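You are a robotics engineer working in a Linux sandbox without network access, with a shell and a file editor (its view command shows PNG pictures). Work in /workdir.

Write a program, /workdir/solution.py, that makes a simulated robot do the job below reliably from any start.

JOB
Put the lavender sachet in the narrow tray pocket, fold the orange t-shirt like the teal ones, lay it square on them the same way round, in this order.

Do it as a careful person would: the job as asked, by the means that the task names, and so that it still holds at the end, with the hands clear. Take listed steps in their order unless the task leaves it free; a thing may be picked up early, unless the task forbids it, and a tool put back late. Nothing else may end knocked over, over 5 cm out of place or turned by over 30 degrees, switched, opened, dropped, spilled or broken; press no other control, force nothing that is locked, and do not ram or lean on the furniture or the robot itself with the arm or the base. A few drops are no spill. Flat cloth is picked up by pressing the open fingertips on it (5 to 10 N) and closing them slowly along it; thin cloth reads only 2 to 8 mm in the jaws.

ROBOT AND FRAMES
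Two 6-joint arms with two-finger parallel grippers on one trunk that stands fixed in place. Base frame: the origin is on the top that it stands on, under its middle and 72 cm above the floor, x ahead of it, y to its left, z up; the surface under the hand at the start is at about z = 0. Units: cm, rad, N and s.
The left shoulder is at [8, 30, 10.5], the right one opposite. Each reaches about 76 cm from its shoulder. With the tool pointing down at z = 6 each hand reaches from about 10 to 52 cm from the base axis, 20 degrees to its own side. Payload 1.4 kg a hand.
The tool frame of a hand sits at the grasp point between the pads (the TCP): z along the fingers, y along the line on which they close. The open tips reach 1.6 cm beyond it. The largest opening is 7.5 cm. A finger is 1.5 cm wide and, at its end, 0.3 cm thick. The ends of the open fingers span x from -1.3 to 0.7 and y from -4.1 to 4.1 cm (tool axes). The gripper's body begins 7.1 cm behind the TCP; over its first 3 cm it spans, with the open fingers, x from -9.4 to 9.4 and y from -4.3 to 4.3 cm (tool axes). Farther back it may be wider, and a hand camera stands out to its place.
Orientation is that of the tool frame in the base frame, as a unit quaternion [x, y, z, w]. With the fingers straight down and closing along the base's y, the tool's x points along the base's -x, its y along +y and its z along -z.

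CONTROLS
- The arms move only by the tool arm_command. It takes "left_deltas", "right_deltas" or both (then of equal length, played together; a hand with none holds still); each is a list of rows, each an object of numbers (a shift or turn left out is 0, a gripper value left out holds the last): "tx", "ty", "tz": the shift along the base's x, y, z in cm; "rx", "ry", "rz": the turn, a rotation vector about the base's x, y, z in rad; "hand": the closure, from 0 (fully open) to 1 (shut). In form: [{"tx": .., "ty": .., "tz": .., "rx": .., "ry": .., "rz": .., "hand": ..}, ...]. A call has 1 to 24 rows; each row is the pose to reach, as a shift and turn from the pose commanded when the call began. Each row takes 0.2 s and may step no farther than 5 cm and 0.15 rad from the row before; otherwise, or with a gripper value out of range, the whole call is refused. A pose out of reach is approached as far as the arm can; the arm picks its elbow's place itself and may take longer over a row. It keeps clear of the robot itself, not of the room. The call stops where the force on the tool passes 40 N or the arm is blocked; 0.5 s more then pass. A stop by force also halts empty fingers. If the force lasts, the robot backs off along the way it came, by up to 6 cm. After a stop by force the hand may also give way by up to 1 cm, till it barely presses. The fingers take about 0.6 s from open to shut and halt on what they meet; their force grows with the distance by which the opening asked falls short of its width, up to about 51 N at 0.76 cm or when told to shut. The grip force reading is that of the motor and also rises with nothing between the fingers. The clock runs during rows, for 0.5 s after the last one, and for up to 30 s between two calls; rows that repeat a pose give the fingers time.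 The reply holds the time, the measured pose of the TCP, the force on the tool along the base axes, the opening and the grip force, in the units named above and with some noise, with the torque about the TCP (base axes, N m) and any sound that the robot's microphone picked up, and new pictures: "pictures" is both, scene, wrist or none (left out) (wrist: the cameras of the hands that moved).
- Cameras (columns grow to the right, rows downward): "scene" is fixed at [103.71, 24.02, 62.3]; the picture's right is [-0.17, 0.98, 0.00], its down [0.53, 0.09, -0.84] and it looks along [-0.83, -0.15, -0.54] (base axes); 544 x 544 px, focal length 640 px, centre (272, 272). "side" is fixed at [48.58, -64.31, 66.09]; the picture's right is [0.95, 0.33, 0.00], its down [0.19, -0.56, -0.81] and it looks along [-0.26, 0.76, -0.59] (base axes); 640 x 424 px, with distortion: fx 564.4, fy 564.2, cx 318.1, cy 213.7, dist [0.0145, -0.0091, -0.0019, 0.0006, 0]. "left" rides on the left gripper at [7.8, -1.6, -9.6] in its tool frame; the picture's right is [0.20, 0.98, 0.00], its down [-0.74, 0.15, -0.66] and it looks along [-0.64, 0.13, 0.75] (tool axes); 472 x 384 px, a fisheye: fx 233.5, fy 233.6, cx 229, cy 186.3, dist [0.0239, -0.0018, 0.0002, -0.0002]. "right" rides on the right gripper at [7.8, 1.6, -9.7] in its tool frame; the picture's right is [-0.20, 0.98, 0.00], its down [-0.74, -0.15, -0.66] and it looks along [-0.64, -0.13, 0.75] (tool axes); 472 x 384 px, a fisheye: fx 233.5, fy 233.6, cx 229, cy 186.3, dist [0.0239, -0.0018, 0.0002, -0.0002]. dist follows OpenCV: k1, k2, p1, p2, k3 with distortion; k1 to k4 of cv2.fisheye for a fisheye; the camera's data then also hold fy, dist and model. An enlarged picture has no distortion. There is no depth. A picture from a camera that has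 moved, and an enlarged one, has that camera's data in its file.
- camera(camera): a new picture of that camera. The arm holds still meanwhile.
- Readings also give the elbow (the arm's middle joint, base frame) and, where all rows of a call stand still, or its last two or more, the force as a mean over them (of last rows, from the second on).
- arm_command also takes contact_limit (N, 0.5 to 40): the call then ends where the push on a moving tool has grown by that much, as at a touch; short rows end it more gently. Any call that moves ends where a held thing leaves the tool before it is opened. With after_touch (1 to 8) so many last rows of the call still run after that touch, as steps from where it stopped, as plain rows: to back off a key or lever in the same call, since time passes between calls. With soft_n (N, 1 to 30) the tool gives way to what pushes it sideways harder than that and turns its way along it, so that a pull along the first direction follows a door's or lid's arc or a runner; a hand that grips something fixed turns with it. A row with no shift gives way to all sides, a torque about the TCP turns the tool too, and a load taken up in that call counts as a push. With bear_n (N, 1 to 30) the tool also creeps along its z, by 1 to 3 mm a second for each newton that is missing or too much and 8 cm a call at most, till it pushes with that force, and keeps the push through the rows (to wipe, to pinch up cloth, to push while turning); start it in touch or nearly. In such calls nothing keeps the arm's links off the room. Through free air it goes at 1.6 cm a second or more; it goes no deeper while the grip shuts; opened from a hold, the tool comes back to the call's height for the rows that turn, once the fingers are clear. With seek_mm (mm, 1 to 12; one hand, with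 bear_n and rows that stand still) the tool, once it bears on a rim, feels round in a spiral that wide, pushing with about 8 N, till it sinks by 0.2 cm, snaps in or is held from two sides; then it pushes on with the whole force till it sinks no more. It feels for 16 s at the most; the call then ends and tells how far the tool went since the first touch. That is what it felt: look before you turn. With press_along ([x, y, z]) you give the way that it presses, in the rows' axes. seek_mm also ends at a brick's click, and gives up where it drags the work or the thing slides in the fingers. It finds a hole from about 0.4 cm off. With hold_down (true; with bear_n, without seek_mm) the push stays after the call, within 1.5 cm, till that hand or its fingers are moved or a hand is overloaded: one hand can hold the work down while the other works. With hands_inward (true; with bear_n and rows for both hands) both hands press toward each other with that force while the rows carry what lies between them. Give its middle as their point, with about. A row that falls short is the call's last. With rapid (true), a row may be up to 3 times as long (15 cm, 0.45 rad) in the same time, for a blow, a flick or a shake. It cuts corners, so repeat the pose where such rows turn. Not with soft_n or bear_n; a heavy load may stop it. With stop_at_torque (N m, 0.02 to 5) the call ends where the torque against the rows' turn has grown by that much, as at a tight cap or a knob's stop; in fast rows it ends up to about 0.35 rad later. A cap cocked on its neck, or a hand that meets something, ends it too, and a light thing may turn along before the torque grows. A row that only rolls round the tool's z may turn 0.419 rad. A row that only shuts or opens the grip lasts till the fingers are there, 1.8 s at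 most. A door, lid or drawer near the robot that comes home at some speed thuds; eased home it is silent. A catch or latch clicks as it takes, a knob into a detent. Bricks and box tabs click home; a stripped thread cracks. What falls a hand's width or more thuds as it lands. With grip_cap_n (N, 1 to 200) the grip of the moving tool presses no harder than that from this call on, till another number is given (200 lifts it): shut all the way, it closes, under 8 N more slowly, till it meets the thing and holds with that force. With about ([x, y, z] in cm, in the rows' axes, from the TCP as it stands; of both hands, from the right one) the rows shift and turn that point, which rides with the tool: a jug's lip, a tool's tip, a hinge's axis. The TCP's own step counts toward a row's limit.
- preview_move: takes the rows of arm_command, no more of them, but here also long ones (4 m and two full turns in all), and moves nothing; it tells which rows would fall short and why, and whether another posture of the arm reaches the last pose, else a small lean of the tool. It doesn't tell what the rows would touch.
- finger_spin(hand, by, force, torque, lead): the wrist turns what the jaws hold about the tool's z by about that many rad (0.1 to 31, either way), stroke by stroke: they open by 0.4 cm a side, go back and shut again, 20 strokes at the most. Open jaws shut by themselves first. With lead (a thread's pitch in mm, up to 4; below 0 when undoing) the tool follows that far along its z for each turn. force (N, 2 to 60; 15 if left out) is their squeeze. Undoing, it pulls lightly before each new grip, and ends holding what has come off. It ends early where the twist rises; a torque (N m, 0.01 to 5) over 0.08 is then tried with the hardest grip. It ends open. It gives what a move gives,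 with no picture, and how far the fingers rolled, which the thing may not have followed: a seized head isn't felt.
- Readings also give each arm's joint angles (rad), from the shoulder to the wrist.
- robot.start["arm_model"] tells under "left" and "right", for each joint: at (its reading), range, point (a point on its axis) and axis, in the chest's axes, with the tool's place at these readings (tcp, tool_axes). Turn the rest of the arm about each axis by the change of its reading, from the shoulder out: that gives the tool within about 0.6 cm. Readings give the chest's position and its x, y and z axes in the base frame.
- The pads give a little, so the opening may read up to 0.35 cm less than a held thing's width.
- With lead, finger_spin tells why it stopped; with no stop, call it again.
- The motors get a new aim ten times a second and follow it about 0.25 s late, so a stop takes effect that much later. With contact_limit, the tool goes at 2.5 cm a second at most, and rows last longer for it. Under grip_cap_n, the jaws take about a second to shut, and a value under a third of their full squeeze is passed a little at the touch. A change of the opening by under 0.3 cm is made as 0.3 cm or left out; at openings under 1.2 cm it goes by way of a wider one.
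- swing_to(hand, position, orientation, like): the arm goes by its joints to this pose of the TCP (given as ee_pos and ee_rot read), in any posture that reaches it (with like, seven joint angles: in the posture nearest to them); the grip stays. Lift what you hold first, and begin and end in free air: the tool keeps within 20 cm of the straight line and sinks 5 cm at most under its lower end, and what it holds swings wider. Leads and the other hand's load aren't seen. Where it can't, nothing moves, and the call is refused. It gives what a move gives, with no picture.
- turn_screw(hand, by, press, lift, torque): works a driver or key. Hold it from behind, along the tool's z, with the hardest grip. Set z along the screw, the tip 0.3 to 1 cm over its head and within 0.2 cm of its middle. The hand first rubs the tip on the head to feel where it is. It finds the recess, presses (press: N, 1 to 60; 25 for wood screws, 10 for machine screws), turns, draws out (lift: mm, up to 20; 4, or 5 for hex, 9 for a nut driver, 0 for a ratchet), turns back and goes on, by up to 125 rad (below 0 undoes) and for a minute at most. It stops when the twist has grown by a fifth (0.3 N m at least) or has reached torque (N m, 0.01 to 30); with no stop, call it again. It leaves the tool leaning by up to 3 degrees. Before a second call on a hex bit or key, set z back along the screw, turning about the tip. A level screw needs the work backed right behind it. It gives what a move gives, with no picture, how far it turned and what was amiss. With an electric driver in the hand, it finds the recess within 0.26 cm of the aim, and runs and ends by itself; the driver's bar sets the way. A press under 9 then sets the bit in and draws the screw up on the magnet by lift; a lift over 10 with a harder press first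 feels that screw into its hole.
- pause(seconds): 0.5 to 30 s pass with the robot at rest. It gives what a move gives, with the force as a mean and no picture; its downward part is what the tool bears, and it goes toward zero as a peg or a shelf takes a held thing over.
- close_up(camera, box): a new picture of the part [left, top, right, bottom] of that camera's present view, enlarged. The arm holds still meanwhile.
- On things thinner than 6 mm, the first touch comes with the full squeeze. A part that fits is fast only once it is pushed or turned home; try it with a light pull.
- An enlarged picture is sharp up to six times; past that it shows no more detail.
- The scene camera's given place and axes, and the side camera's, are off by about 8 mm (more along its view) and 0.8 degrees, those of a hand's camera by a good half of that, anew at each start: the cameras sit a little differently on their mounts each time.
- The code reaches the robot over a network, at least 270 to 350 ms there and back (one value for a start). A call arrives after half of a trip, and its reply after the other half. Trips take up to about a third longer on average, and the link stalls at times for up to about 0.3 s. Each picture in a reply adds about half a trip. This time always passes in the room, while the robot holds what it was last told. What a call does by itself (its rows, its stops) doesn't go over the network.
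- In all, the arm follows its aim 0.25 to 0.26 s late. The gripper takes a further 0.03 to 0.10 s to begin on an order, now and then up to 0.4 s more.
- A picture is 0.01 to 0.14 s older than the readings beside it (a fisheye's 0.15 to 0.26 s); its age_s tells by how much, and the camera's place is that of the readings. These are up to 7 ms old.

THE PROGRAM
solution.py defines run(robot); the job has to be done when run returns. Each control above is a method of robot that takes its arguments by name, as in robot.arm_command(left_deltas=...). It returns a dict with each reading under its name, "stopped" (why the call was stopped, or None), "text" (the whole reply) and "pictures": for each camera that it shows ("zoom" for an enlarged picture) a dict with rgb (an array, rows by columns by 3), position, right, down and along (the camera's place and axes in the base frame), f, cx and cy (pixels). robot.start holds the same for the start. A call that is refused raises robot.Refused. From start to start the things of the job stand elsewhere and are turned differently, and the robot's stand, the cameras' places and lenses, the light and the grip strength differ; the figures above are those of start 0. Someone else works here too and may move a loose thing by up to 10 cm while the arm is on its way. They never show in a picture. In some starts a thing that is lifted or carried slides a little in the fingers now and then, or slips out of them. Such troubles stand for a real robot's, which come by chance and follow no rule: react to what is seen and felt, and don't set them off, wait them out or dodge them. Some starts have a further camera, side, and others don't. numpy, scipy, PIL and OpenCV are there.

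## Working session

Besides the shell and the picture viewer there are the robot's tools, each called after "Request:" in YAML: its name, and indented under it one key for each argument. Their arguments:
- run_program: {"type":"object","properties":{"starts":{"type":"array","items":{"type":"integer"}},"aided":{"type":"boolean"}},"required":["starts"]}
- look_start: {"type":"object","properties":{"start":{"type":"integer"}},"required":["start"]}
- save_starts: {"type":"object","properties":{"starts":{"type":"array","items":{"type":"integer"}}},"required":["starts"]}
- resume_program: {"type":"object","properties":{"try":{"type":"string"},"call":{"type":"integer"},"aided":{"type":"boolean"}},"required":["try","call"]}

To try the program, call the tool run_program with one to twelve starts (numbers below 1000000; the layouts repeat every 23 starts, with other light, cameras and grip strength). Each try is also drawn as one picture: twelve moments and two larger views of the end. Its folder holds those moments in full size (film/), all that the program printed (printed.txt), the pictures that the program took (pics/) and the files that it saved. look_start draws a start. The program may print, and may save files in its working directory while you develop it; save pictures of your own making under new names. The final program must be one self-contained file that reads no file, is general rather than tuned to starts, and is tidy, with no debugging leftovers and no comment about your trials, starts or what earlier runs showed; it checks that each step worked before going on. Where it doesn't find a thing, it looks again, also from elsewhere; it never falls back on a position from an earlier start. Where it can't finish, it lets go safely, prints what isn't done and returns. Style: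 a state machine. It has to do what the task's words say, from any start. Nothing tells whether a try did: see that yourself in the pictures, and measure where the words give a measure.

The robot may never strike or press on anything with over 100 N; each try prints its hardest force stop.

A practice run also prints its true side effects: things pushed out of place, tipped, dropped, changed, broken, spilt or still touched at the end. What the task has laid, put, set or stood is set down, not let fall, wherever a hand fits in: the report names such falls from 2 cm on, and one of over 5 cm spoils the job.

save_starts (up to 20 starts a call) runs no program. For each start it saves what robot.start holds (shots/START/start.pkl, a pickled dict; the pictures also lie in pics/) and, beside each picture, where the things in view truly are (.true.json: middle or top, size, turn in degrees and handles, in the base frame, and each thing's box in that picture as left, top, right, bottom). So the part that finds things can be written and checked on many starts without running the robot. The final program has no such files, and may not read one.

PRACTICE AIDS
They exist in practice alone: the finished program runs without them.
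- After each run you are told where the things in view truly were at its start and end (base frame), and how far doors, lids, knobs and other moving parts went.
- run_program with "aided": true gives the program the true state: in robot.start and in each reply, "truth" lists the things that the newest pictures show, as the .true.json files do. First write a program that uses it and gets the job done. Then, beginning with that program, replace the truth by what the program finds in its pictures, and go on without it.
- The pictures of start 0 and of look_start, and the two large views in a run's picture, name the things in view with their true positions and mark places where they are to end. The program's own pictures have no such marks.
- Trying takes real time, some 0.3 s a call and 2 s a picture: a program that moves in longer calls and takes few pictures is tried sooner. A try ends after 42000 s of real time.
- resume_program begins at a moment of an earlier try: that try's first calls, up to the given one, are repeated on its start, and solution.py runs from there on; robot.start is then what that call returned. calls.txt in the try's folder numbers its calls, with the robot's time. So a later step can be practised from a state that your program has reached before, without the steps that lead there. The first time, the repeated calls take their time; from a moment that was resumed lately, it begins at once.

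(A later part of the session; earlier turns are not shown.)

```bash
cd /workdir && cat src/c_see.py
```

```text
# ---------------------------------------------------------------- vision

DROOP = 3.3e-4  # an arm bends down under its weight by this times the square of its reach, which its readings don't show
SCALE = 5
CORNER = np.array([0.0, -60.0])
GRID = CORNER + np.moveaxis(np.mgrid[:76 * SCALE, :124 * SCALE], 0, -1) / SCALE


def project(picture, points):
    """Pixels of base-frame points."""
    d = (points - picture['position']).astype(np.float32)
    x, y, z = (d @ np.float32(picture[axis]) for axis in ('right', 'down', 'along'))
    if picture.get('model') == 'fisheye':
        r, k = np.hypot(x, y), picture['dist']
        t = np.arctan2(r, z)
        scale = t * (1 + k[0] * t ** 2 + k[1] * t ** 4) / np.maximum(r, 1e-6)
    else:
        scale = 1 / np.maximum(z, 1e-3)
    return np.stack([picture['cx'] + picture['f'] * scale * x, picture['cy'] + picture['f'] * scale * y], -1).astype(np.float32)


def disc(radius):
    return cv2.getStructuringElement(cv2.MORPH_ELLIPSE, (2 * radius + 1,) * 2)


def opened(mask, radius):
    return cv2.morphologyEx(mask.astype(np.uint8), cv2.MORPH_OPEN, disc(radius)) > 0


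def closed(mask, radius):
    return cv2.morphologyEx(mask.astype(np.uint8), cv2.MORPH_CLOSE, disc(radius)) > 0


def grown(mask, radius):
    return cv2.dilate(mask.astype(np.uint8), disc(radius)) > 0


def largest(mask):
    count, labels, sizes, _ = cv2.connectedComponentsWithStats(mask.astype(np.uint8))
    return labels == 1 + sizes[1:, cv2.CC_STAT_AREA].argmax() if count > 1 else np.zeros(mask.shape, bool)


def area(mask):
    return mask.sum() / SCALE ** 2


def cells(mask, z):
    """The base-frame points of a mask's cells at height z; None for no mask."""
    return None if mask is None else np.insert(GRID[mask], 2, z, 1)


def sample(values, frame, s, t):
    """Values of the grid at places in a frame."""
    indices = (frame.point(s[..., None], t[..., None]) - CORNER) * SCALE
    return cv2.remap(np.float32(values), np.float32(indices[..., ::-1]), None, cv2.INTER_LINEAR)


def straight_edge(values, frame):
    """Frame on the straight line near a frame's origin across which the values drop most, or None."""
    s, t = np.mgrid[-3.5:3.51:0.1, -7.5:7.51:0.5]
    drop = -ndimage.gaussian_filter1d(sample(values, frame, s, t), 3.0, axis=0, order=1)
    lanes, places = t[0], s[drop.argmax(0), 0]
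    slope, offset = stats.siegelslopes(places, lanes)
    on = (abs(places - offset - slope * lanes) < 0.8) & (drop.max(0) > 0.01)
    if on.mean() < 0.6:
        return None
    slope, offset = np.polyfit(lanes[on], places[on], 1)
    return Frame(frame.point(offset), frame.along - slope * frame.across)


def mount_error(picture, p, R, opening):
    """How far a hand's camera sits from its reading, in tool axes, judged by the fingertips. None if they don't show."""
    depth, across = np.mgrid[-30:31, -20:21] * 0.05
    width, weight = 0.14 + 0.27 * np.maximum(depth, 0), 1 / (0.6 + abs(depth))
    finger = weight * ((depth > 0) & (abs(across) < width - 0.05))
    around = weight * ((depth > -0.45) & (abs(across) < width + 0.4) & ((depth < -0.05) | (abs(across) > width + 0.05)))
    wedge = np.float32(around / around.sum() - finger / finger.sum())
    brightness = np.log(np.float32(picture['rgb'][..., 0]) + 25)
    camera = R.T @ (picture['position'] - p)
    z, y = np.mgrid[3.6:-4:-0.05, -3:3:0.05]
    normal, offset, inner = 0.02 * np.eye(3), np.zeros(3), np.s_[:-35, 22:-22]
    for side in (-1, 1):
        tip = np.array([0.3, side * (opening / 2 + 0.2), 0.0])
        plane = tip + np.stack([0 * z, y, z], -1)
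        patch = cv2.remap(brightness, project(picture, p + plane @ R.T), None, cv2.INTER_LINEAR)
        score = cv2.filter2D(patch, -1, wedge)[inner]
        best = np.unravel_index(score.argmax(), score.shape)
        if score[best] < 0.25:
            return None
        ray = unit(plane[inner][best] - camera)
        across_ray = np.eye(3) - np.outer(ray, ray)
        normal, offset = normal + across_ray, offset + across_ray @ (tip - camera)
    error = np.linalg.solve(normal, offset)
    return error if norm(error) < 2.5 else None


class View:
    """A picture redrawn from above on the level plane at height z. A hand's view is truest under its fingertips."""

    def __init__(self, picture, z, fingertips=None):
        self.camera, self.z = picture['position'], z
        pixels = project(picture, np.dstack([GRID, np.full(GRID.shape[:2], z)]))
        self.seen = ((pixels > 1) & (pixels < np.array(picture['rgb'].shape[1::-1]) - 2)).all(-1)
        self.distance = np.full(GRID.shape[:2], 15.0)
        if fingertips is not None:
            self.distance = norm(GRID - fingertips[:2])
            self.seen &= self.distance < 30
        if picture.get('model') == 'fisheye':
            self.seen &= norm(pixels - [picture['cx'], picture['cy']]) < 1.05 * picture['f']
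        smooth = cv2.GaussianBlur(np.float32(picture['rgb']) / 255, (0, 0), 0.7)
        self.rgb = cv2.remap(smooth, pixels, None, cv2.INTER_LINEAR)
        self.light, self.red, self.yellow = np.moveaxis(cv2.cvtColor(self.rgb, cv2.COLOR_RGB2Lab), -1, 0)
        self.warm = self.seen & (self.yellow > 6) & (self.light > 20) & (self.red > -10)

    def glare(self, where):
        """The share of a part of the view that is too bright for the camera."""
        part = self.warm & where
        return np.mean(self.rgb[part, 0] > 0.99) if part.any() else 0.0

    def patch(self, colour, least_area):
        """The largest patch in which `colour` is positive, or None."""
        mask = largest(closed(opened(self.seen & (colour > 0), 1), 5))
        return ndimage.binary_fill_holes(mask) if area(mask) > least_area else None

    def sachet(self):
        """Frame along the lavender sachet, or None."""
        wood = np.median(self.yellow[self.warm]) if self.warm.any() else 20.0
        purple = np.minimum(self.red - 5, 0.5 * self.red - self.yellow - 12)
        core = self.patch(purple, 5)
        if core is None:
            return None
        cool = np.minimum(0.3 * (wood - 20), 3) + 0.3 * self.red - self.yellow
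        lit = grown(core, 12) & (self.light > 0.5 * np.median(self.light[core]))
        mask = self.patch(np.where(lit, np.minimum(cool, self.red - 2), -1), 12)
        if mask is None or area(mask) > 60:
            return None
        centre, (a, b), degrees = cv2.minAreaRect(np.float32(GRID[opened(mask, 2)]))
        return Frame(centre, heading(math.radians(degrees + 90 * (a < b))))

    def pile(self):
        """Frame at the middle of the teal pile's far edge, pointing away from the robot, or None."""
        mask = self.patch(-self.red - 0.2 * self.yellow - 7, 80)
        if mask is None:
            return None
        points = GRID[mask]
        cut = grown(~self.seen, 2)[mask]
        frame = Frame(points.mean(0), [1, 0])
        for _ in range(3):
            s, t = frame.s(points), frame.t(points)
            far = np.median([s[abs(t - lane) < 0.3].max(initial=-99) for lane in np.arange(-4, 4.1, 0.5)])
            rows = [(row - far, abs(s - row) < 0.25) for row in far - np.arange(3.5, 20.0, 0.5)]
            middles = [(row, (t[on].max() + t[on].min()) / 2) for row, on in rows
                       if on.any() and not cut[on].any() and np.ptp(t[on]) > 14]
            if len(middles) < 8:
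                return None
            slope, offset = np.polyfit(*np.transpose(middles), 1)
            frame = Frame(frame.point(far, offset), frame.along + slope * frame.across)
        return frame

    def pocket(self, guess):
        """Frame across the tray's pocket, fitted to its two long walls, or None. Their tops are lighter than their insides."""
        s, t = np.mgrid[-6:6.01:0.1, -9:9.01:0.4]
        light = np.where(self.seen, np.log(self.light + 8), np.nan)
        width, best, found = 58, 0.1, None
        shifts = s[width // 2 + 2:-width // 2 - 2, 0]
        for swerve in np.arange(-0.15, 0.151, 0.01):
            frame = Frame(guess.origin, guess.along + swerve * guess.across)
            patch = sample(light, frame, s, t)
            rise = np.nan_to_num(np.clip(patch[4:] - patch[:-4], -0.15, 0.15)).mean(1)
            near, far = -rise[:-width], rise[width:]
            score = np.minimum(near + far, 3 * np.minimum(near, far) + 0.05) * (abs(shifts) < 2.2)
            if score.max() > best:
                best, found = score.max(), Frame(frame.point(shifts[score.argmax()]), frame.along)
        return found

    def table_edge(self, y):
        """The x at which the table top ends around this y, or else the farthest x in sight."""
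        strip = abs(GRID[0, :, 1] - y) < 14
        light, seen = np.log(self.light[:, strip] + 5), self.seen[:, strip]
        for row in range(47 * SCALE, len(GRID) - SCALE):
            columns = seen[row + SCALE]
            if columns.sum() < 3 * SCALE:
                break
            before, after = np.median(light[row - 6:row, columns], 0), light[row + 1:row + SCALE, columns].max(0)
            if np.median(before - after) > 0.1:
                break
        return GRID[row, 0, 0]

    def shirt(self, table):
        """Mask of the orange shirt, or None if it can't be told from the wood. `table` masks the open table."""
        if area(self.warm & table) < 60:
            return None
        bright = np.percentile(self.light[self.warm & table], 70)
        clipped = np.clip(2 * self.glare(table) - 0.7, 0, 1)
        tone = cv2.GaussianBlur((1 - 0.8 * clipped) * self.red + (0.15 + 0.65 * clipped) * self.yellow, (0, 0), 0.8)
        values = tone[self.warm & table & (self.light > 0.65 * bright)]
        wood, orange = np.percentile(values, [8, 98])
        for _ in range(6):
            limit = wood + max(0.42 * (orange - wood), 5.5)
            if area(values > limit) < 8:
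                return None
            wood, orange = np.median(values[values <= limit]), np.median(values[values > limit])
        limit += 0.22 * clipped * (orange - wood)
        sure = opened(self.warm & (self.light > np.where(table, 0.25, 0.72) * bright) & (tone > limit), 1)
        sure &= largest(grown(sure & table, 6)) | ~table
        # Glare gives cloth and wood the same colour; there the cloth's shadow line decides.
        glare = self.rgb[..., 0] > 0.955 * np.percentile(self.rgb[..., 0][self.warm], 99.8)
        doubtful = grown(sure, 2) | (self.warm & grown(glare, 2) & grown(sure, 18))
        markers = np.where(sure, 2, np.where(doubtful, 0, 1)).astype(np.int32)
        cv2.watershed((self.rgb * 255).astype(np.uint8), markers)
        return ndimage.binary_fill_holes(largest(opened(closed(markers == 2, 2), 2)))


class Outline:
    """The shirt's outline, pieced together from the views taken since it was last touched."""

    def __init__(self):
        self.cloth, self.seen = np.zeros((2, *GRID.shape[:2]), bool)
        self.distance = np.full(GRID.shape[:2], np.inf)

    def add(self, view, table):
        cloth = view.shirt(table)
        if cloth is None:
            return
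        known = cloth | (view.seen & ~grown(table & opened(~view.warm, 2), 2))
        self.seen |= view.seen
        better = known & (view.distance <= self.distance)
        self.cloth[better], self.distance[better] = cloth[better], view.distance[better]

    def rim(self, wanted):
        """The best seen of the outline's points for which `wanted` holds."""
        bare = ~self.cloth & np.isfinite(self.distance)
        rim = largest(opened(self.cloth, 2)) & grown(opened(bare, 2), 2)
        points, distance = GRID[rim], self.distance[rim]
        keep = wanted(points)
        return points[keep & (distance < distance[keep].min() + 9)] if keep.any() else points[keep]

    def corner(self, outward, near, radius):
        """The point within `radius` of `near` that lies farthest outward, or None."""
        points = self.rim(lambda p: norm(p - near) < radius)
        if len(points) < 10:
            return None
        reach = points @ outward
        return points[reach > reach.max() - 0.25].mean(0)

    def edge(self, near, outward, reach=5.0, half=1.5):
        """Where the line through `near` leaves the cloth in the direction `outward`, or None."""
        frame = Frame(near, outward)
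        points = self.rim(lambda p: frame.covers(p, (2 * reach, 2 * half)))
        lane = np.floor(frame.t(points) * 2.5)
        outermost = [frame.s(points[lane == i]).max() for i in np.unique(lane)]
        return frame.point(np.median(outermost)) if len(outermost) >= 2.5 * half else None

    def middle(self, near=None, radius=4.0):
        """The middle of the cloth, or of its part around `near`."""
        points = GRID[largest(self.cloth)]
        if near is not None:
            points = points[norm(points - near) < radius]
        return points.mean(0) if len(points) else None


class Eyes:
    """Gives views from the newest pictures, with the cameras' places corrected by what has been seen."""

    def __init__(self, arms):
        self.arms, self.mount_errors, self.sightings = arms, {hand: [] for hand in HANDS}, []
        # Seen from the side or from behind, the arms hide the work, so the other fixed camera may be the better one.
        askew = {name: abs(angle(-self.picture(name)['along'])) + handicap
                 for name, handicap in (('scene', 0.0), ('side', 0.5)) if name in arms.reading['pictures']}
        self.fixed = min(askew, key=askew.get)
        self.fixed_position = self.picture(self.fixed)['position']
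        for hand in HANDS:
            self.note_mount(hand)

    def picture(self, camera, points=None):
        """A camera's picture since the last move; with points, an enlarged one of them, exposed for that part alone."""
        robot, pictures, key = self.arms.robot, self.arms.reading['pictures'], camera if points is None else (camera, 'enlarged')
        if key not in pictures and points is None:
            pictures[key] = robot.camera(camera=camera)['pictures'][camera]
        elif key not in pictures:
            whole = self.picture(camera)
            pixels, size = project(whole, points), np.array(whole['rgb'].shape[1::-1])
            box = *np.clip(pixels.min(0), 0, size - 61), *np.clip(pixels.max(0), 60, size - 1)
            pictures[key] = robot.close_up(camera=camera, box=[int(v) for v in box])['pictures']['zoom']
        return pictures[key] | {name: np.array(pictures[key][name], float) for name in ('position', 'right', 'down', 'along')}

    def forget(self):
        self.arms.reading['pictures'] = {}

    def note_mount(self, hand):
        error = mount_error(self.picture(hand), *self.arms.pose(hand), self.arms.width(hand)) if self.arms.jaws[hand] > 2 else None
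        if error is not None:
            self.mount_errors[hand].append(error)

    def hand(self, hand, z, part=None):
        """The view from a hand, or an enlarged one of the part of the table that `part` masks."""
        if part is None:
            self.note_mount(hand)
        picture, (p, R) = self.picture(hand, cells(part, z)), self.arms.pose(hand)
        picture['position'] += R @ np.median(self.mount_errors[hand] or [np.zeros(3)], 0) - DROOP * norm(p[:2] - BASE[hand]) ** 2 * UP
        return View(picture, z, p)

    def scene_turn(self):
        """The small turn of the fixed camera that best explains where the hands found what it showed."""
        seen, found = ([unit(pair[k] - self.fixed_position) for pair in self.sightings] + list(0.15 * np.eye(3)) for k in (0, 1))
        return Rotation.align_vectors(found, seen)[0].as_matrix()

    def scene(self, z, part=None):
        """The view from the fixed camera, or an enlarged one of the part of the table that `part` masks."""
        correction = self.scene_turn()
        points = None if part is None else self.fixed_position + (cells(part, z) - self.fixed_position) @ correction
        picture = self.picture(self.fixed, points)
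        return View(picture | {axis: correction @ picture[axis] for axis in ('right', 'down', 'along')}, z)

    def calibrate(self, seen, found):
        """Takes a point as the fixed camera showed it and as a hand's camera found it."""
        if norm(seen - found) < (4.0 if self.sightings else 7.0):
            self.sightings.append((self.fixed_position + self.scene_turn().T @ (seen - self.fixed_position), found))
```

```bash
cd /workdir && cat src/a_kin.py src/b_arms.py
```

```text
"""Puts the sachet in the tray's pocket, then spreads, folds and stacks the t-shirt.

Lengths are in cm, angles in rad, and the position of a hand is that of its fingertips.
"""
import math
from collections import Counter, namedtuple

import cv2
import numpy as np
from scipy import ndimage, stats
from scipy.spatial.transform import Rotation


class Trouble(Exception):
    """A step did not go as planned."""


class Slipped(Trouble):
    """What a hand held has left its fingers."""


# ---------------------------------------------------------------- geometry

HANDS = ('left', 'right')
SIDE = {'left': 1.0, 'right': -1.0}
OTHER = {'left': 'right', 'right': 'left'}
DOWN = np.diag([-1.0, 1.0, -1.0])
UP = np.array([0.0, 0.0, 1.0])


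def wrap(a):
    return (a + math.pi) % (2 * math.pi) - math.pi


def norm(v):
    return np.linalg.norm(v, axis=-1)


def unit(v):
    return np.asarray(v, float) / (norm(v) + 1e-9)


def angle(v):
    return math.atan2(v[1], v[0])


def heading(a):
    return np.array([math.cos(a), math.sin(a)])


def left_of(v):
    return np.array([-v[1], v[0]])


def at(xy, z):
    return np.array([xy[0], xy[1], z], float)


def turn(vector):
    return Rotation.from_rotvec(vector).as_matrix()


def turn_between(start, end):
    return Rotation.from_matrix(end @ start.T).as_rotvec()


def lean(R, toward, by):
    """R with the fingers swung toward a level direction."""
    return turn([by * toward[1], -by * toward[0], 0.0]) @ R


def tool(yaw):
    """Fingers straight down, the camera looking along `yaw` and the jaws closing across it."""
    return turn([0, 0, yaw]) @ DOWN


class Frame:
    """Level axes: s runs along `along`, t to its left."""

    def __init__(self, origin, along):
        self.origin, self.along = np.asarray(origin, float), unit(along)
        self.across = left_of(self.along)

    def point(self, s, t=0.0):
        return self.origin + s * self.along + t * self.across

    def s(self, xy):
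        return (xy - self.origin) @ self.along

    def t(self, xy):
        return (xy - self.origin) @ self.across

    def covers(self, xy, size, margin=0.0):
        return (abs(self.s(xy)) < size[0] / 2 + margin) & (abs(self.t(xy)) < size[1] / 2 + margin)


# ---------------------------------------------------------------- reach and clearance

BASE = {'left': np.array([6.0, 30.0]), 'right': np.array([6.0, -30.0])}
UPPER, FORE, BEND, WRIST, TOOL_Z, TOOL_X, TIP = 26.4, 25.22, 0.2402, 7.4, 18.23, 4.41, 1.6
Q_LOW = np.array([-2.4, -1.45, 0.3, -1.49, -1.45, -2.0])
Q_HIGH = np.array([2.4, 2.0, 2.8, 1.49, 1.45, 2.0])

# Spheres that cover the left arm: link, place in the link's axes, radius. The last two are its camera.
SPHERES = np.array([
    (0, 0, 0, -8.5, 4.6), (0, 2.5, 0, 0.6, 4.7), (0, 7.9, 0, -4.1, 1.9),
    (1, 0, 0, 3.1, 5.1), (1, 0.6, 0, 8.7, 3.7), (1, 0, 0, 15, 3.6), (1, 0, 0, 20, 3.4), (1, 0, 0, 26.4, 4.3),
    (2, -4, 0, 5, 3.3), (2, -3, 0, 10, 3.3), (2, -2, 0, 15, 2.8), (2, -1, 0, 20, 2.6),
    (2, 0, 3, 25.2, 3), (2, 0, -3, 25.2, 3),
    (3, -4, 0, 2.5, 2.8), (3, -4.7, 0, 7.4, 2.8), (3, -8.5, 0, 7.6, 3), (4, 0, 0, 0.5, 3), (4, 0, 0, 4.2, 2.8),
    (5, 0, 2.6, -1.4, 0.7), (5, 0, -2.6, -1.4, 0.7), (5, -2.4, 3, -4.6, 1.4), (5, -2.4, -3, -4.6, 1.4),
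    (5, -7.6, 2.9, -9.8, 2.1), (5, -7.6, -2.9, -9.8, 2.1), (5, -1.2, 3.3, -9.4, 2), (5, -1.2, -3.3, -9.4, 2),
    (5, 3.7, -1.1, -14.3, 1.3), (5, 7.7, -1.7, -12, 1.8)])
LINK, RADIUS = SPHERES[:, 0].astype(int), SPHERES[:, 4]
WHOLE_ARM, SHOULDER, GRIPPER, GRIPPER_BODY = slice(None), slice(0, 6), slice(-10, None), slice(-6, None)


def small_turns():
    """Rotations of growing size, finely spaced at first."""
    fine, coarse = (np.mgrid[-n:n + 1, -n:n + 1, -n:n + 1].reshape(3, -1).T * step for n, step in ((7, 0.035), (14, 0.11)))
    vectors = np.vstack([fine, coarse[norm(coarse) > 0.25]])
    return turn(vectors[np.argsort(norm(vectors), kind='stable')[:12000]])


NUDGES = small_turns()


def azimuth(hand, p):
    return angle(np.asarray(p[:2]) - BASE[hand])


def off_base(hand, p):
    """The position nearest p that is far enough from the arm's base, and from the trunk, for a hand at that height."""
    for centre, least in ((BASE[hand], min(10.5 + 0.35 * p[2], 14.0)), (np.zeros(2), 11.0)):
        p = at(centre + unit(p[:2] - centre) * max(norm(p[:2] - centre), least), p[2])
    return p


def farthest_x(hand, y, z):
    """How far ahead a hand gets at this y and z."""
    radius = 2.0 + math.sqrt(74.0 ** 2 - (z - 10.5) ** 2)
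    return BASE[hand][0] + math.sqrt(radius ** 2 - (y - BASE[hand][1]) ** 2)


def joints(hand, p, R):
    """Joint angles for fingertip poses of any leading shape; zero where the wrist is over the base."""
    wrist = p - TOOL_Z * R[..., 2] - TOOL_X * R[..., 0]
    offset, z = wrist[..., :2] - BASE[hand], R[..., 2]
    yaw, radius = np.arctan2(offset[..., 1], offset[..., 0]), norm(offset)
    c, s = np.cos(yaw), np.sin(yaw)
    side = np.arcsin(np.clip(c * z[..., 1] - s * z[..., 0], -1, 1))
    pitch = (np.arctan2(c * z[..., 0] + s * z[..., 1], z[..., 2]) + 1) % (2 * math.pi) - 1
    r, h = radius - WRIST * np.sin(pitch) - 2.0, wrist[..., 2] - WRIST * np.cos(pitch) - 10.5
    elbow = np.arccos(np.clip((r * r + h * h - UPPER ** 2 - FORE ** 2) / (2 * UPPER * FORE), -1, 1))
    shoulder = np.arctan2(r, h) - np.arctan2(FORE * np.sin(elbow), UPPER + FORE * np.cos(elbow))
    unrolled = np.stack([np.cos(pitch) * c, np.cos(pitch) * s, -np.sin(pitch)], -1)
    roll = np.arctan2(-(unrolled * R[..., 1]).sum(-1), (unrolled * R[..., 0]).sum(-1))
    return np.stack([yaw, shoulder, elbow, pitch - shoulder - elbow - BEND, side, roll], -1) * (radius > 3.0)[..., None]


def spheres(hand, p, R):
    """Centres of the spheres that cover an arm."""
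    q = joints(hand, p, R)
    c, s, o = np.cos(q[..., 0]), np.sin(q[..., 0]), np.zeros_like(q[..., 0])
    out, left, up = np.stack([c, s, o], -1), np.stack([-s, c, o], -1), np.stack([o, o, o + 1], -1)

    def pitched(a):
        cos, sin = np.cos(a)[..., None], np.sin(a)[..., None]
        return np.stack([cos * out - sin * up, left, sin * out + cos * up], -1)

    axes = [pitched(a) for a in (o, q[..., 1], q[..., 1:3].sum(-1), q[..., 1:4].sum(-1) + BEND)]
    axes += [np.stack([axes[3][..., 0], np.cross(R[..., 2], axes[3][..., 0]), R[..., 2]], -1), R + 0 * axes[0]]
    origins = [at(BASE[hand], 10.5) + 0 * out]
    for step in (2 * out, UPPER * axes[1][..., 2], FORE * axes[2][..., 2], WRIST * axes[3][..., 2]):
        origins.append(origins[-1] + step)
    origins.append(p + 0 * out)
    local = SPHERES[:, 1:4].copy()
    local[-2:, 1] *= SIDE[hand]
    return np.stack(origins, -2)[..., LINK, :] + (np.stack(axes, -3)[..., LINK, :, :] @ local[..., None])[..., 0]


def gap(a, b, part_a=WHOLE_ARM, part_b=WHOLE_ARM):
    """Least distance between two sets of spheres."""
    a, b = a[..., part_a, :], b[..., part_b, :]
    squared = (a * a).sum(-1)[..., :, None] + (b * b).sum(-1)[..., None, :] - 2 * a @ np.swapaxes(b, -1, -2)
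    return (np.sqrt(np.maximum(squared, 0)) - RADIUS[part_a, None] - RADIUS[part_b]).min((-1, -2))


def attitudes(inward, tilt=0.0, dip=0.0, turned=(-1, 1), firm=1.0):
    """Orientations that close about along `inward`, each with a cost.

    The hand leans across its jaws by about `tilt`, and along them by about `dip`, which lowers the outer finger.
    `turned` lists the sides (+1: left of `inward`) to which its camera may look.
    """
    swerves = [0, -0.12, 0.12, -0.25, 0.25, -0.45, 0.45, -0.7, 0.7, -1.0, 1.0]
    dips = dip + np.arange(-1.0, 0.7, 0.2) if dip else [0.0]
    swerve, side, t, d = (v.ravel() for v in np.meshgrid(swerves, turned, np.arange(-0.8, 0.81, 0.1), dips))
    yaw = angle(inward) + swerve + side * math.pi / 2
    R = Rotation.from_euler('ZXY', np.c_[yaw, -side * d, -t]).as_matrix() @ DOWN
    cost = firm * abs(swerve) + 0.8 * abs(t - tilt) + 1.5 * np.maximum(-t, 0) * (dip == 0) + 1.5 * abs(d - dip)
    return R, cost


class Space:
    """Tells which hand poses are within reach and clear of the robot, the table, what stands on it and a wall beside it."""

    def __init__(self):
        self.blocks, self.wall = [], np.inf

    def height(self, xy):
        z = np.zeros(xy.shape[:-1])
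        for frame, size in self.blocks:
            z = np.maximum(z, size[2] * frame.covers(xy, size, 1.5))
        return z

    def allows(self, hand, p, R, margin=0.0, other=None):
        q = joints(hand, p, R)
        ok = ((q > Q_LOW + margin) & (q < Q_HIGH - margin)).all(-1)
        if ok.any():
            c = spheres(hand, np.broadcast_to(p, R.shape[:-1])[ok], R[ok])
            body, pole = c[:, GRIPPER_BODY], np.where(c[..., 2] - RADIUS < 10, 6.0, 3.5)
            clear = gap(c, c, GRIPPER, SHOULDER) > 1.3 + 15 * margin
            clear &= ((norm(c[..., :2]) - RADIUS > pole) & (c[..., 1] + RADIUS < self.wall)).all(-1)
            clear &= (body[..., 2] - RADIUS[GRIPPER_BODY] > self.height(body[..., :2]) + 0.3).all(-1)
            if other is not None:
                clear &= gap(c, other[ok] if other.ndim == 3 else other) > 1.2 + 15 * margin
            ok[ok] = clear
        return ok

    def fit(self, hand, p, R, margin=0.0, other=None):
        """An allowed orientation near R: leant outward if that helps, else turned any way."""
        leant = turn(np.arange(0, 2.2, 0.025)[:, None] * at(-left_of(heading(azimuth(hand, p))), 0)) @ R
        q = joints(hand, p, leant)
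        R = leant[((q > Q_LOW + margin) & (q < Q_HIGH - margin))[:, 1:4].all(-1).argmax()]
        for nudges in np.split(NUDGES, [1, 100, 500, 1500, 3500, 7000]):
            ok = self.allows(hand, p, nudges @ R, margin, other)
            if ok.any():
                return nudges[ok.argmax()] @ R
        raise Trouble(f'the {hand} hand cannot reach {np.round(p, 1)}')

    def choose(self, wishes, other=None):
        """The cheapest orientations that suit one or both hands. wishes: hand -> (positions, orientations, costs)."""
        options = {}
        for hand, (positions, R, cost) in wishes.items():
            cost = cost + 0.05 * abs(joints(hand, positions[0], R)[:, 5])
            for p in positions:
                ok = self.allows(hand, p, R, 0.03, other)
                R, cost = R[ok], cost[ok]
                if not len(R):
                    raise Trouble(f'the {hand} hand cannot work at {np.round(p, 1)}')
            order = np.argsort(cost)
            order = np.r_[order[:50], order[50::1 + len(order) // 60]]
            options[hand] = R[order], cost[order], spheres(hand, positions[0], R[order])
        if len(options) == 1:
            return {hand: R[0] for hand, (R, _, _) in options.items()}
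        (R_left, cost_left, left), (R_right, cost_right, right) = options['left'], options['right']
        room = gap(left[:, None], right[None])
        total = np.where(room > 1.8, cost_left[:, None] + cost_right + 0.15 * np.maximum(3.5 - room, 0), np.inf)
        i, j = np.unravel_index(total.argmin(), total.shape)
        if np.isinf(total[i, j]):
            raise Trouble("the hands are in each other's way")
        return {'left': R_left[i], 'right': R_right[j]}


# ---------------------------------------------------------------- motion

# One hand's goal in a step: what is None stays as it is, and the step takes at least `rows` rows.
To = namedtuple('To', 'p R jaws rows', defaults=(None, None, None, 1))
WIDE_OPEN = 7.5


class Arms:
    """Moves the fingertips along straight lines, turning the hands where they must to stay clear."""

    def __init__(self, robot):
        self.robot, self.reading, self.space = robot, dict(robot.start, pictures=dict(robot.start['pictures'])), Space()
        self.aim = {hand: self.pose(hand) for hand in HANDS}
        self.jaws = {hand: self.width(hand) for hand in HANDS}

    def pose(self, hand):
        R = Rotation.from_quat(self.reading[hand + '_ee_rot']).as_matrix()
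        return np.array(self.reading[hand + '_ee_pos'], float) + TIP * R[:, 2], R

    def width(self, hand):
        return self.reading[hand + '_grip_width']

    def choose(self, wishes):
        resting = [spheres(hand, *self.aim[hand]) for hand in HANDS if hand not in wishes]
        return self.space.choose(wishes, *resting)

    def move(self, *steps, stride=4.7, look=False, **options):
        """Plays steps, each a dict of hand -> To; with `look`, the hands come to rest and take pictures."""
        rows = self.plan(steps, stride)
        if look:
            rows = {hand: poses + poses[-1:] * 2 for hand, poses in rows.items()}
        count = max(map(len, rows.values()))
        for i in range(0, count, 24):
            if look and i + 24 >= count:
                options['pictures'] = 'wrist'
            self.send({hand: poses[i:i + 24] for hand, poses in rows.items()}, options)

    def plan(self, steps, stride):
        hands = [hand for hand in HANDS if any(hand in step for step in steps)]
        rows = {hand: [(*self.aim[hand], self.jaws[hand])] for hand in hands}
        for step in steps:
            start = {hand: To(*rows[hand][-1]) for hand in hands}
            goal = {hand: To(*(a if b is None else b for a, b in zip(start[hand], step.get(hand, To())))) for hand in hands}
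            ends = {hand: (np.array([goal[hand].p], float), np.array([goal[hand].R])) for hand in hands}
            self.make_feasible(ends, 0.02)
            shift = {hand: ends[hand][0][0] - start[hand].p for hand in hands}
            spin = {hand: turn_between(start[hand].R, ends[hand][1][0]) for hand in hands}
            n = math.ceil(max(max(goal[hand].rows, norm(shift[hand]) / stride, norm(spin[hand]) / 0.14) for hand in hands))
            f = np.arange(1, n + 1)[:, None] / n
            line = {hand: (start[hand].p + f * shift[hand], turn(f * spin[hand]) @ start[hand].R) for hand in hands}
            self.make_feasible(line, 0.0)
            for hand in hands:
                rows[hand] += zip(*line[hand], start[hand].jaws + f[:, 0] * (goal[hand].jaws - start[hand].jaws))
        return self.subdivided(rows)

    def make_feasible(self, poses, margin):
        """Turns the hands in rows of poses as far as needed; the arm that reaches less far gives way."""
        order = sorted(poses, key=lambda hand: -norm(poses[hand][0][-1, :2] - BASE[hand]))
        second = OTHER[order[0]]
        other = spheres(second, *poses.get(second, self.aim[second]))
        if second in poses:
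            other[:, SHOULDER.stop - 1:, 2] = 1000.0
        for hand in order:
            ps, Rs = poses[hand]
            for i in np.nonzero(~self.space.allows(hand, ps, Rs, margin, other))[0]:
                Rs[i] = self.space.fit(hand, ps[i], Rs[i], margin, other[i] if other.ndim == 3 else other)
            other = spheres(hand, ps, Rs)

    @staticmethod
    def subdivided(rows):
        """Splits rows that turn farther than the robot accepts."""
        out = {hand: [] for hand in rows}
        for i in range(1, max(map(len, rows.values()))):
            spin = {hand: turn_between(poses[i - 1][1], poses[i][1]) for hand, poses in rows.items()}
            n = max(1, *(math.ceil(norm(v) / 0.148) for v in spin.values()))
            for hand, poses in rows.items():
                (p0, R0, jaws0), (p1, _, jaws1) = poses[i - 1:i + 1]
                for f in np.arange(1, n + 1) / n:
                    out[hand].append((p0 + f * (p1 - p0), turn(f * spin[hand]) @ R0, jaws0 + f * (jaws1 - jaws0)))
        return out

    def send(self, rows, options):
        deltas = {}
        for hand, poses in rows.items():
            p0, R0 = self.aim[hand]
            values = [(*(p - p0 - TIP * (R - R0)[:, 2]), *turn_between(R0, R), np.clip(1 - jaws / WIDE_OPEN, 0, 1))
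                      for p, R, jaws in poses]
            deltas[hand + '_deltas'] = [dict(zip(('tx', 'ty', 'tz', 'rx', 'ry', 'rz', 'hand'), map(float, v))) for v in values]
        try:
            reply = self.robot.arm_command(**deltas, **options)
            fault = reply['stopped'] or ('a hand fell short' if 'out of reach' in reply['text'] else None)
        except self.robot.Refused as refusal:
            reply, fault = self.robot.pause(seconds=0.5), str(refusal)
        self.reading.update(reply, pictures=dict(reply.get('pictures') or {}))
        for hand, poses in rows.items():
            if fault:
                gripping = self.jaws[hand] == poses[-1][2] == 0 or self.width(hand) < 1.2
                self.aim[hand], self.jaws[hand] = self.pose(hand), 0.0 if gripping else self.width(hand)
            else:
                self.aim[hand], self.jaws[hand] = poses[-1][:2], poses[-1][2]
        if fault:
            raise (Slipped if 'left the tool' in fault else Trouble)(fault)
```

```bash
cd /workdir && sed -n 160,350p src/d_job.py
```

```text
        """Takes a stack of layers by its sides: the inner fingers hold it down and the outer ones push its edges up to them."""
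        arms, R = self.arms, self.pinch_attitudes(grips)

        def step(closure, z, rows=1):
            poses = {}
            for hand, grip in grips.items():
                opening, leant = (1 - closure) * grip.opening, lean(R[hand], grip.inward, closure * more_dip)
                to_inner = leant[:, 1] * np.sign(leant[:2, 1] @ grip.inward) * opening / 2
                middle = grip.inside(grip.bite - 0.8 * closure) - to_inner[:2]
                poses[hand] = To(at(middle, z + abs(to_inner[2])), leant, opening, rows)
            return poses

        self.approach(step(0, HOVER))
        for hand, grip in grips.items():
            self.look_closely(hand, grip, 0.8)
        self.shut(step(0, 2.5, 2), step(0, -0.4, 3), step(0, -0.5), step(0.5, -0.5, 4), step(1, -0.3, 4), step(1, -0.2, 2))
        if min(map(arms.width, grips)) < ALL_LAYERS:
            raise Trouble('the fingers missed some layers of the folded shirt')

    def swing_over(self, landings, count=6, stride=3.0):
        """Carries the hands in arcs to their landings, a dict of hand -> (position, orientation, height of the arc)."""
        steps = [{} for _ in range(count)]
        for hand, (p, R, height) in landings.items():
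            start, R_start = at(self.arms.aim[hand][0], 0.2), self.arms.aim[hand][1]
            for step, f in zip(steps, np.arange(1, count + 1) / count):
                level = start + (p - start) * (1 - math.cos(f * math.pi)) / 2
                z = start[2] + f * (p[2] - start[2]) + height * math.sin(f * math.pi)
                step[hand] = To(at(level, z), turn(f * turn_between(R_start, R)) @ R_start)
        self.carry(*steps, stride=stride)

    def carry(self, *steps, **options):
        """Moves with cloth in the hands, and checks that it stayed there."""
        holding = [hand for hand in HANDS if self.arms.jaws[hand] == 0]
        self.arms.move(*steps, **options)
        if any(self.arms.width(hand) < THINNEST_HOLD for hand in holding):
            raise Slipped('the cloth has left the fingers')

    def let_go(self, wipes):
        """Opens the hands and draws each along its wipe, which rolls out the pinched tuft, then lifts them."""
        def step(share, up, rows):
            return self.shifted(wipes, lambda hand: share * wipes[hand], up, 2.8, rows)

        self.arms.move(step(0.4, 0.1, 3), step(1.0, 0.3, 2), step(1.25, 7.0, 2))


# ---------------------------------------------------------------- the job

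Part = namedtuple('Part', 'stations held unfolded widest crease ahead bite z')


class Job(Handling):
    """The state machine. Each state looks, checks what came before, acts, and returns the next state."""

    MOST_VISITS, MOST_TROUBLES, MOST_SPREADS = 12, 4, 4
    PARTS = (Part((4, 7), 7, 15.0, 12.0, 8.2, 0.0, 2.5, 1.3), Part((27, 30, 33), 30, 18.7, 12.0, 8.4, 1.5, 2.8, 1.7))

    def __init__(self, robot):
        super().__init__(robot)
        self.pile = self.shirt = None
        self.table_edge = 0.0
        self.visits, self.troubles, self.folds = Counter(), Counter(), Counter()
        self.to_do = ['put the sachet in the pocket', 'fold the t-shirt', 'lay it on the pile']

    def run(self):
        state = self.survey
        while state and self.visits[state] < self.MOST_VISITS and self.troubles[state] < self.MOST_TROUBLES:
            self.visits[state] += 1
            try:
                state = state()
            except Trouble as trouble:
                print(f'{state.__name__}: {trouble}')
                self.troubles[state] += 1
                state = self.recover(state)
        self.release_all()
        print('Not done: ' + '; '.join(self.to_do) if self.to_do else 'Done.')

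    def done(self, task):
        self.to_do = [other for other in self.to_do if task not in other]

    def recover(self, state):
        """Lets go, and goes back to the state that looks at how things lie now."""
        self.release_all()
        self.eyes.forget()
        return {self.spread_by_sleeves: self.take_first_sleeve, self.spread_by_hem: self.check_flat, self.check_flat: self.spread_by_hem,
                self.fold_in_half: self.check_fold, self.stack: self.check_fold}.get(state, state)

    def release_all(self):
        """Sets down what the hands hold and takes them out of the way."""
        arms = self.arms
        holding = [hand for hand in HANDS if arms.jaws[hand] < 2.5]
        try:
            if holding:
                too_near_tray = max(arms.aim[hand][0][1] for hand in holding) - self.lane - 12
                if too_near_tray > 0 and self.table is not None:
                    arms.move(self.shifted(holding, lambda hand: [0, -too_near_tray], 0))
                arms.move({hand: To(at(arms.aim[hand][0], 2 + arms.space.height(arms.aim[hand][0][:2]))) for hand in holding})
                self.let_go({hand: np.zeros(2) for hand in holding})
            self.park()
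        except Trouble as trouble:
            print(f'letting go: {trouble}')

    # ---- the pile and the sachet

    def survey(self):
        self.find_pile()
        self.find_pocket()
        self.lane = float(np.clip(self.pile.point(-8)[1] - 34, -17, 3))
        return self.stow_sachet

    def find_pile(self):
        """Finds the pile and the way it is turned with the fixed camera, then its exact place with the left hand's camera."""
        self.park()
        seen = self.eyes.scene(3.8).pile()
        self.set_pile(Frame(seen.point(-1.5), seen.along) if seen else self.search('teal pile', View.pile, 3.8))
        for _ in range(2):
            self.arms.move({'left': To(at(self.pile.point(-5), 9), tool(angle(self.pile.along)), WIDE_OPEN)}, look=True)
            close, tips = self.eyes.hand('left', 3.8).pile(), self.arms.pose('left')[0][:2]
            if close is None:
                raise Trouble("the teal pile doesn't show from close by")
            before, under_tips = self.pile, Frame(tips, self.pile.along)
            self.set_pile(Frame(under_tips.point(0.6 - close.s(tips), -0.3 - close.t(tips)), before.along))
            if norm(before.origin - self.pile.origin) < 2.5:
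                break
        if seen:
            self.eyes.calibrate(at(seen.point(-1.5), 3.8), at(self.pile.origin, 3.8))

    def set_pile(self, pile):
        """Takes the frame at the pile's far edge; the tray and its pocket lie around it."""
        self.pile = pile
        middle, tray = (Frame(pile.point(ahead - PILE[0] / 2), pile.along) for ahead in (0.0, 3.2))
        self.pocket = Frame(pile.point(4.95), pile.along)
        self.arms.space.blocks, self.arms.space.wall = [(tray, TRAY), (middle, PILE)], tray.origin[1] + 26
        self.over_pile = middle.covers(GRID, PILE, 5.0)
        self.beside_tray = (GRID[..., 0] > 9) & (tray.t(GRID) < -13) & (tray.t(GRID) > -80)

    def find_pocket(self):
        """Looks down into the pocket, with the hand turned as it will be with the sachet."""
        place = self.pocket.origin
        self.arms.move({'left': To(at(place, 9), tool(self.sachet_yaw(place, self.pocket.across)), WIDE_OPEN)},
                       {'left': To(at(place, 6), rows=2)}, look=True)
        self.pocket = self.eyes.hand('left', TRAY[2]).pocket(self.pocket) or self.pocket

    def find_sachet(self):
        self.park()
        return self.eyes.scene(1.3).sachet() or self.search('sachet', View.sachet, 1.3)

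    @staticmethod
    def sachet_yaw(xy, along):
        """The yaw at which the left hand closes across a sachet lying at xy."""
        return angle(along * np.sign(along @ heading(azimuth('left', xy) - 0.3)))

    def stow_sachet(self):
        arms, seen = self.arms, self.find_sachet()
        if self.visits[self.check_sachet] and self.in_pocket(seen):
            return self.sachet_stowed()
        yaw = self.sachet_yaw(seen.origin, seen.along)
        hover, sachet = 5.4 + arms.space.height(seen.origin), seen
        arms.move({'left': To(at(seen.origin, 10), tool(yaw), WIDE_OPEN)})
        for _ in range(3):
            aimed = sachet
            arms.move({'left': To(at(aimed.origin, hover), rows=2)}, look=True)
            sachet = self.eyes.hand('left', 1.4).sachet()
            if sachet is None or norm(sachet.origin - aimed.origin) > 4.5 or abs(sachet.along @ seen.across) > 0.4:
                raise Trouble('the sachet is no longer where it was seen')
            if norm(sachet.origin - aimed.origin) < 1.2:
                break
        self.eyes.calibrate(at(seen.origin, 1.3), at(sachet.origin, 1.3))
        arms.move({'left': To(at(sachet.origin, hover - 1), rows=2)}, {'left': To(at(sachet.origin, 0.7), rows=5)})
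        arms.move({'left': To(jaws=0)}, grip_cap_n=12)
        width = arms.width('left')
        if not 1.7 < width < 4.7:
            arms.move({'left': To(jaws=WIDE_OPEN, rows=3)}, {'left': To(at(sachet.origin, 9))})
            raise Trouble('the fingers missed the sachet')
        seated = min(arms.pose('left')[0][2], 1.5) + POCKET_FLOOR
        place, gate = self.pocket.origin, self.pocket.point(1.5, -11)
        final_yaw = self.sachet_yaw(place, self.pocket.across)
        arms.move({'left': To(at(sachet.origin, 4.4), rows=2)}, {'left': To(at(gate, 4.4), tool((yaw + final_yaw) / 2))},
                  {'left': To(at(place, 4.4), tool(final_yaw))}, stride=3.0)
        # A hand that stops too high has met a wall of the pocket.
        for shift in (0.0, 0.7, -0.7, 1.4, -1.4, 0.0):
            place = self.pocket.point(shift)
            arms.move({'left': To(at(arms.aim['left'][0], 4.4), rows=2)}, {'left': To(at(place, 4.4), rows=2)},
                      {'left': To(at(place, 1.3), rows=5)}, {'left': To()})
            if arms.pose('left')[0][2] < max(seated, 1.7) + 0.55:
                break
        arms.move({'left': To(jaws=min(width + 1.3, 4.9), rows=3)}, {'left': To(at(place, 6.5), rows=4)}, {'left': To(jaws=WIDE_OPEN, rows=2)},
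                  grip_cap_n=200, look=True)
        return self.check_sachet

    def in_pocket(self, sachet):
        return sachet is not None and self.pocket.covers(sachet.origin, (4.0, 16)) and abs(sachet.along @ self.pocket.along) < 0.45
```

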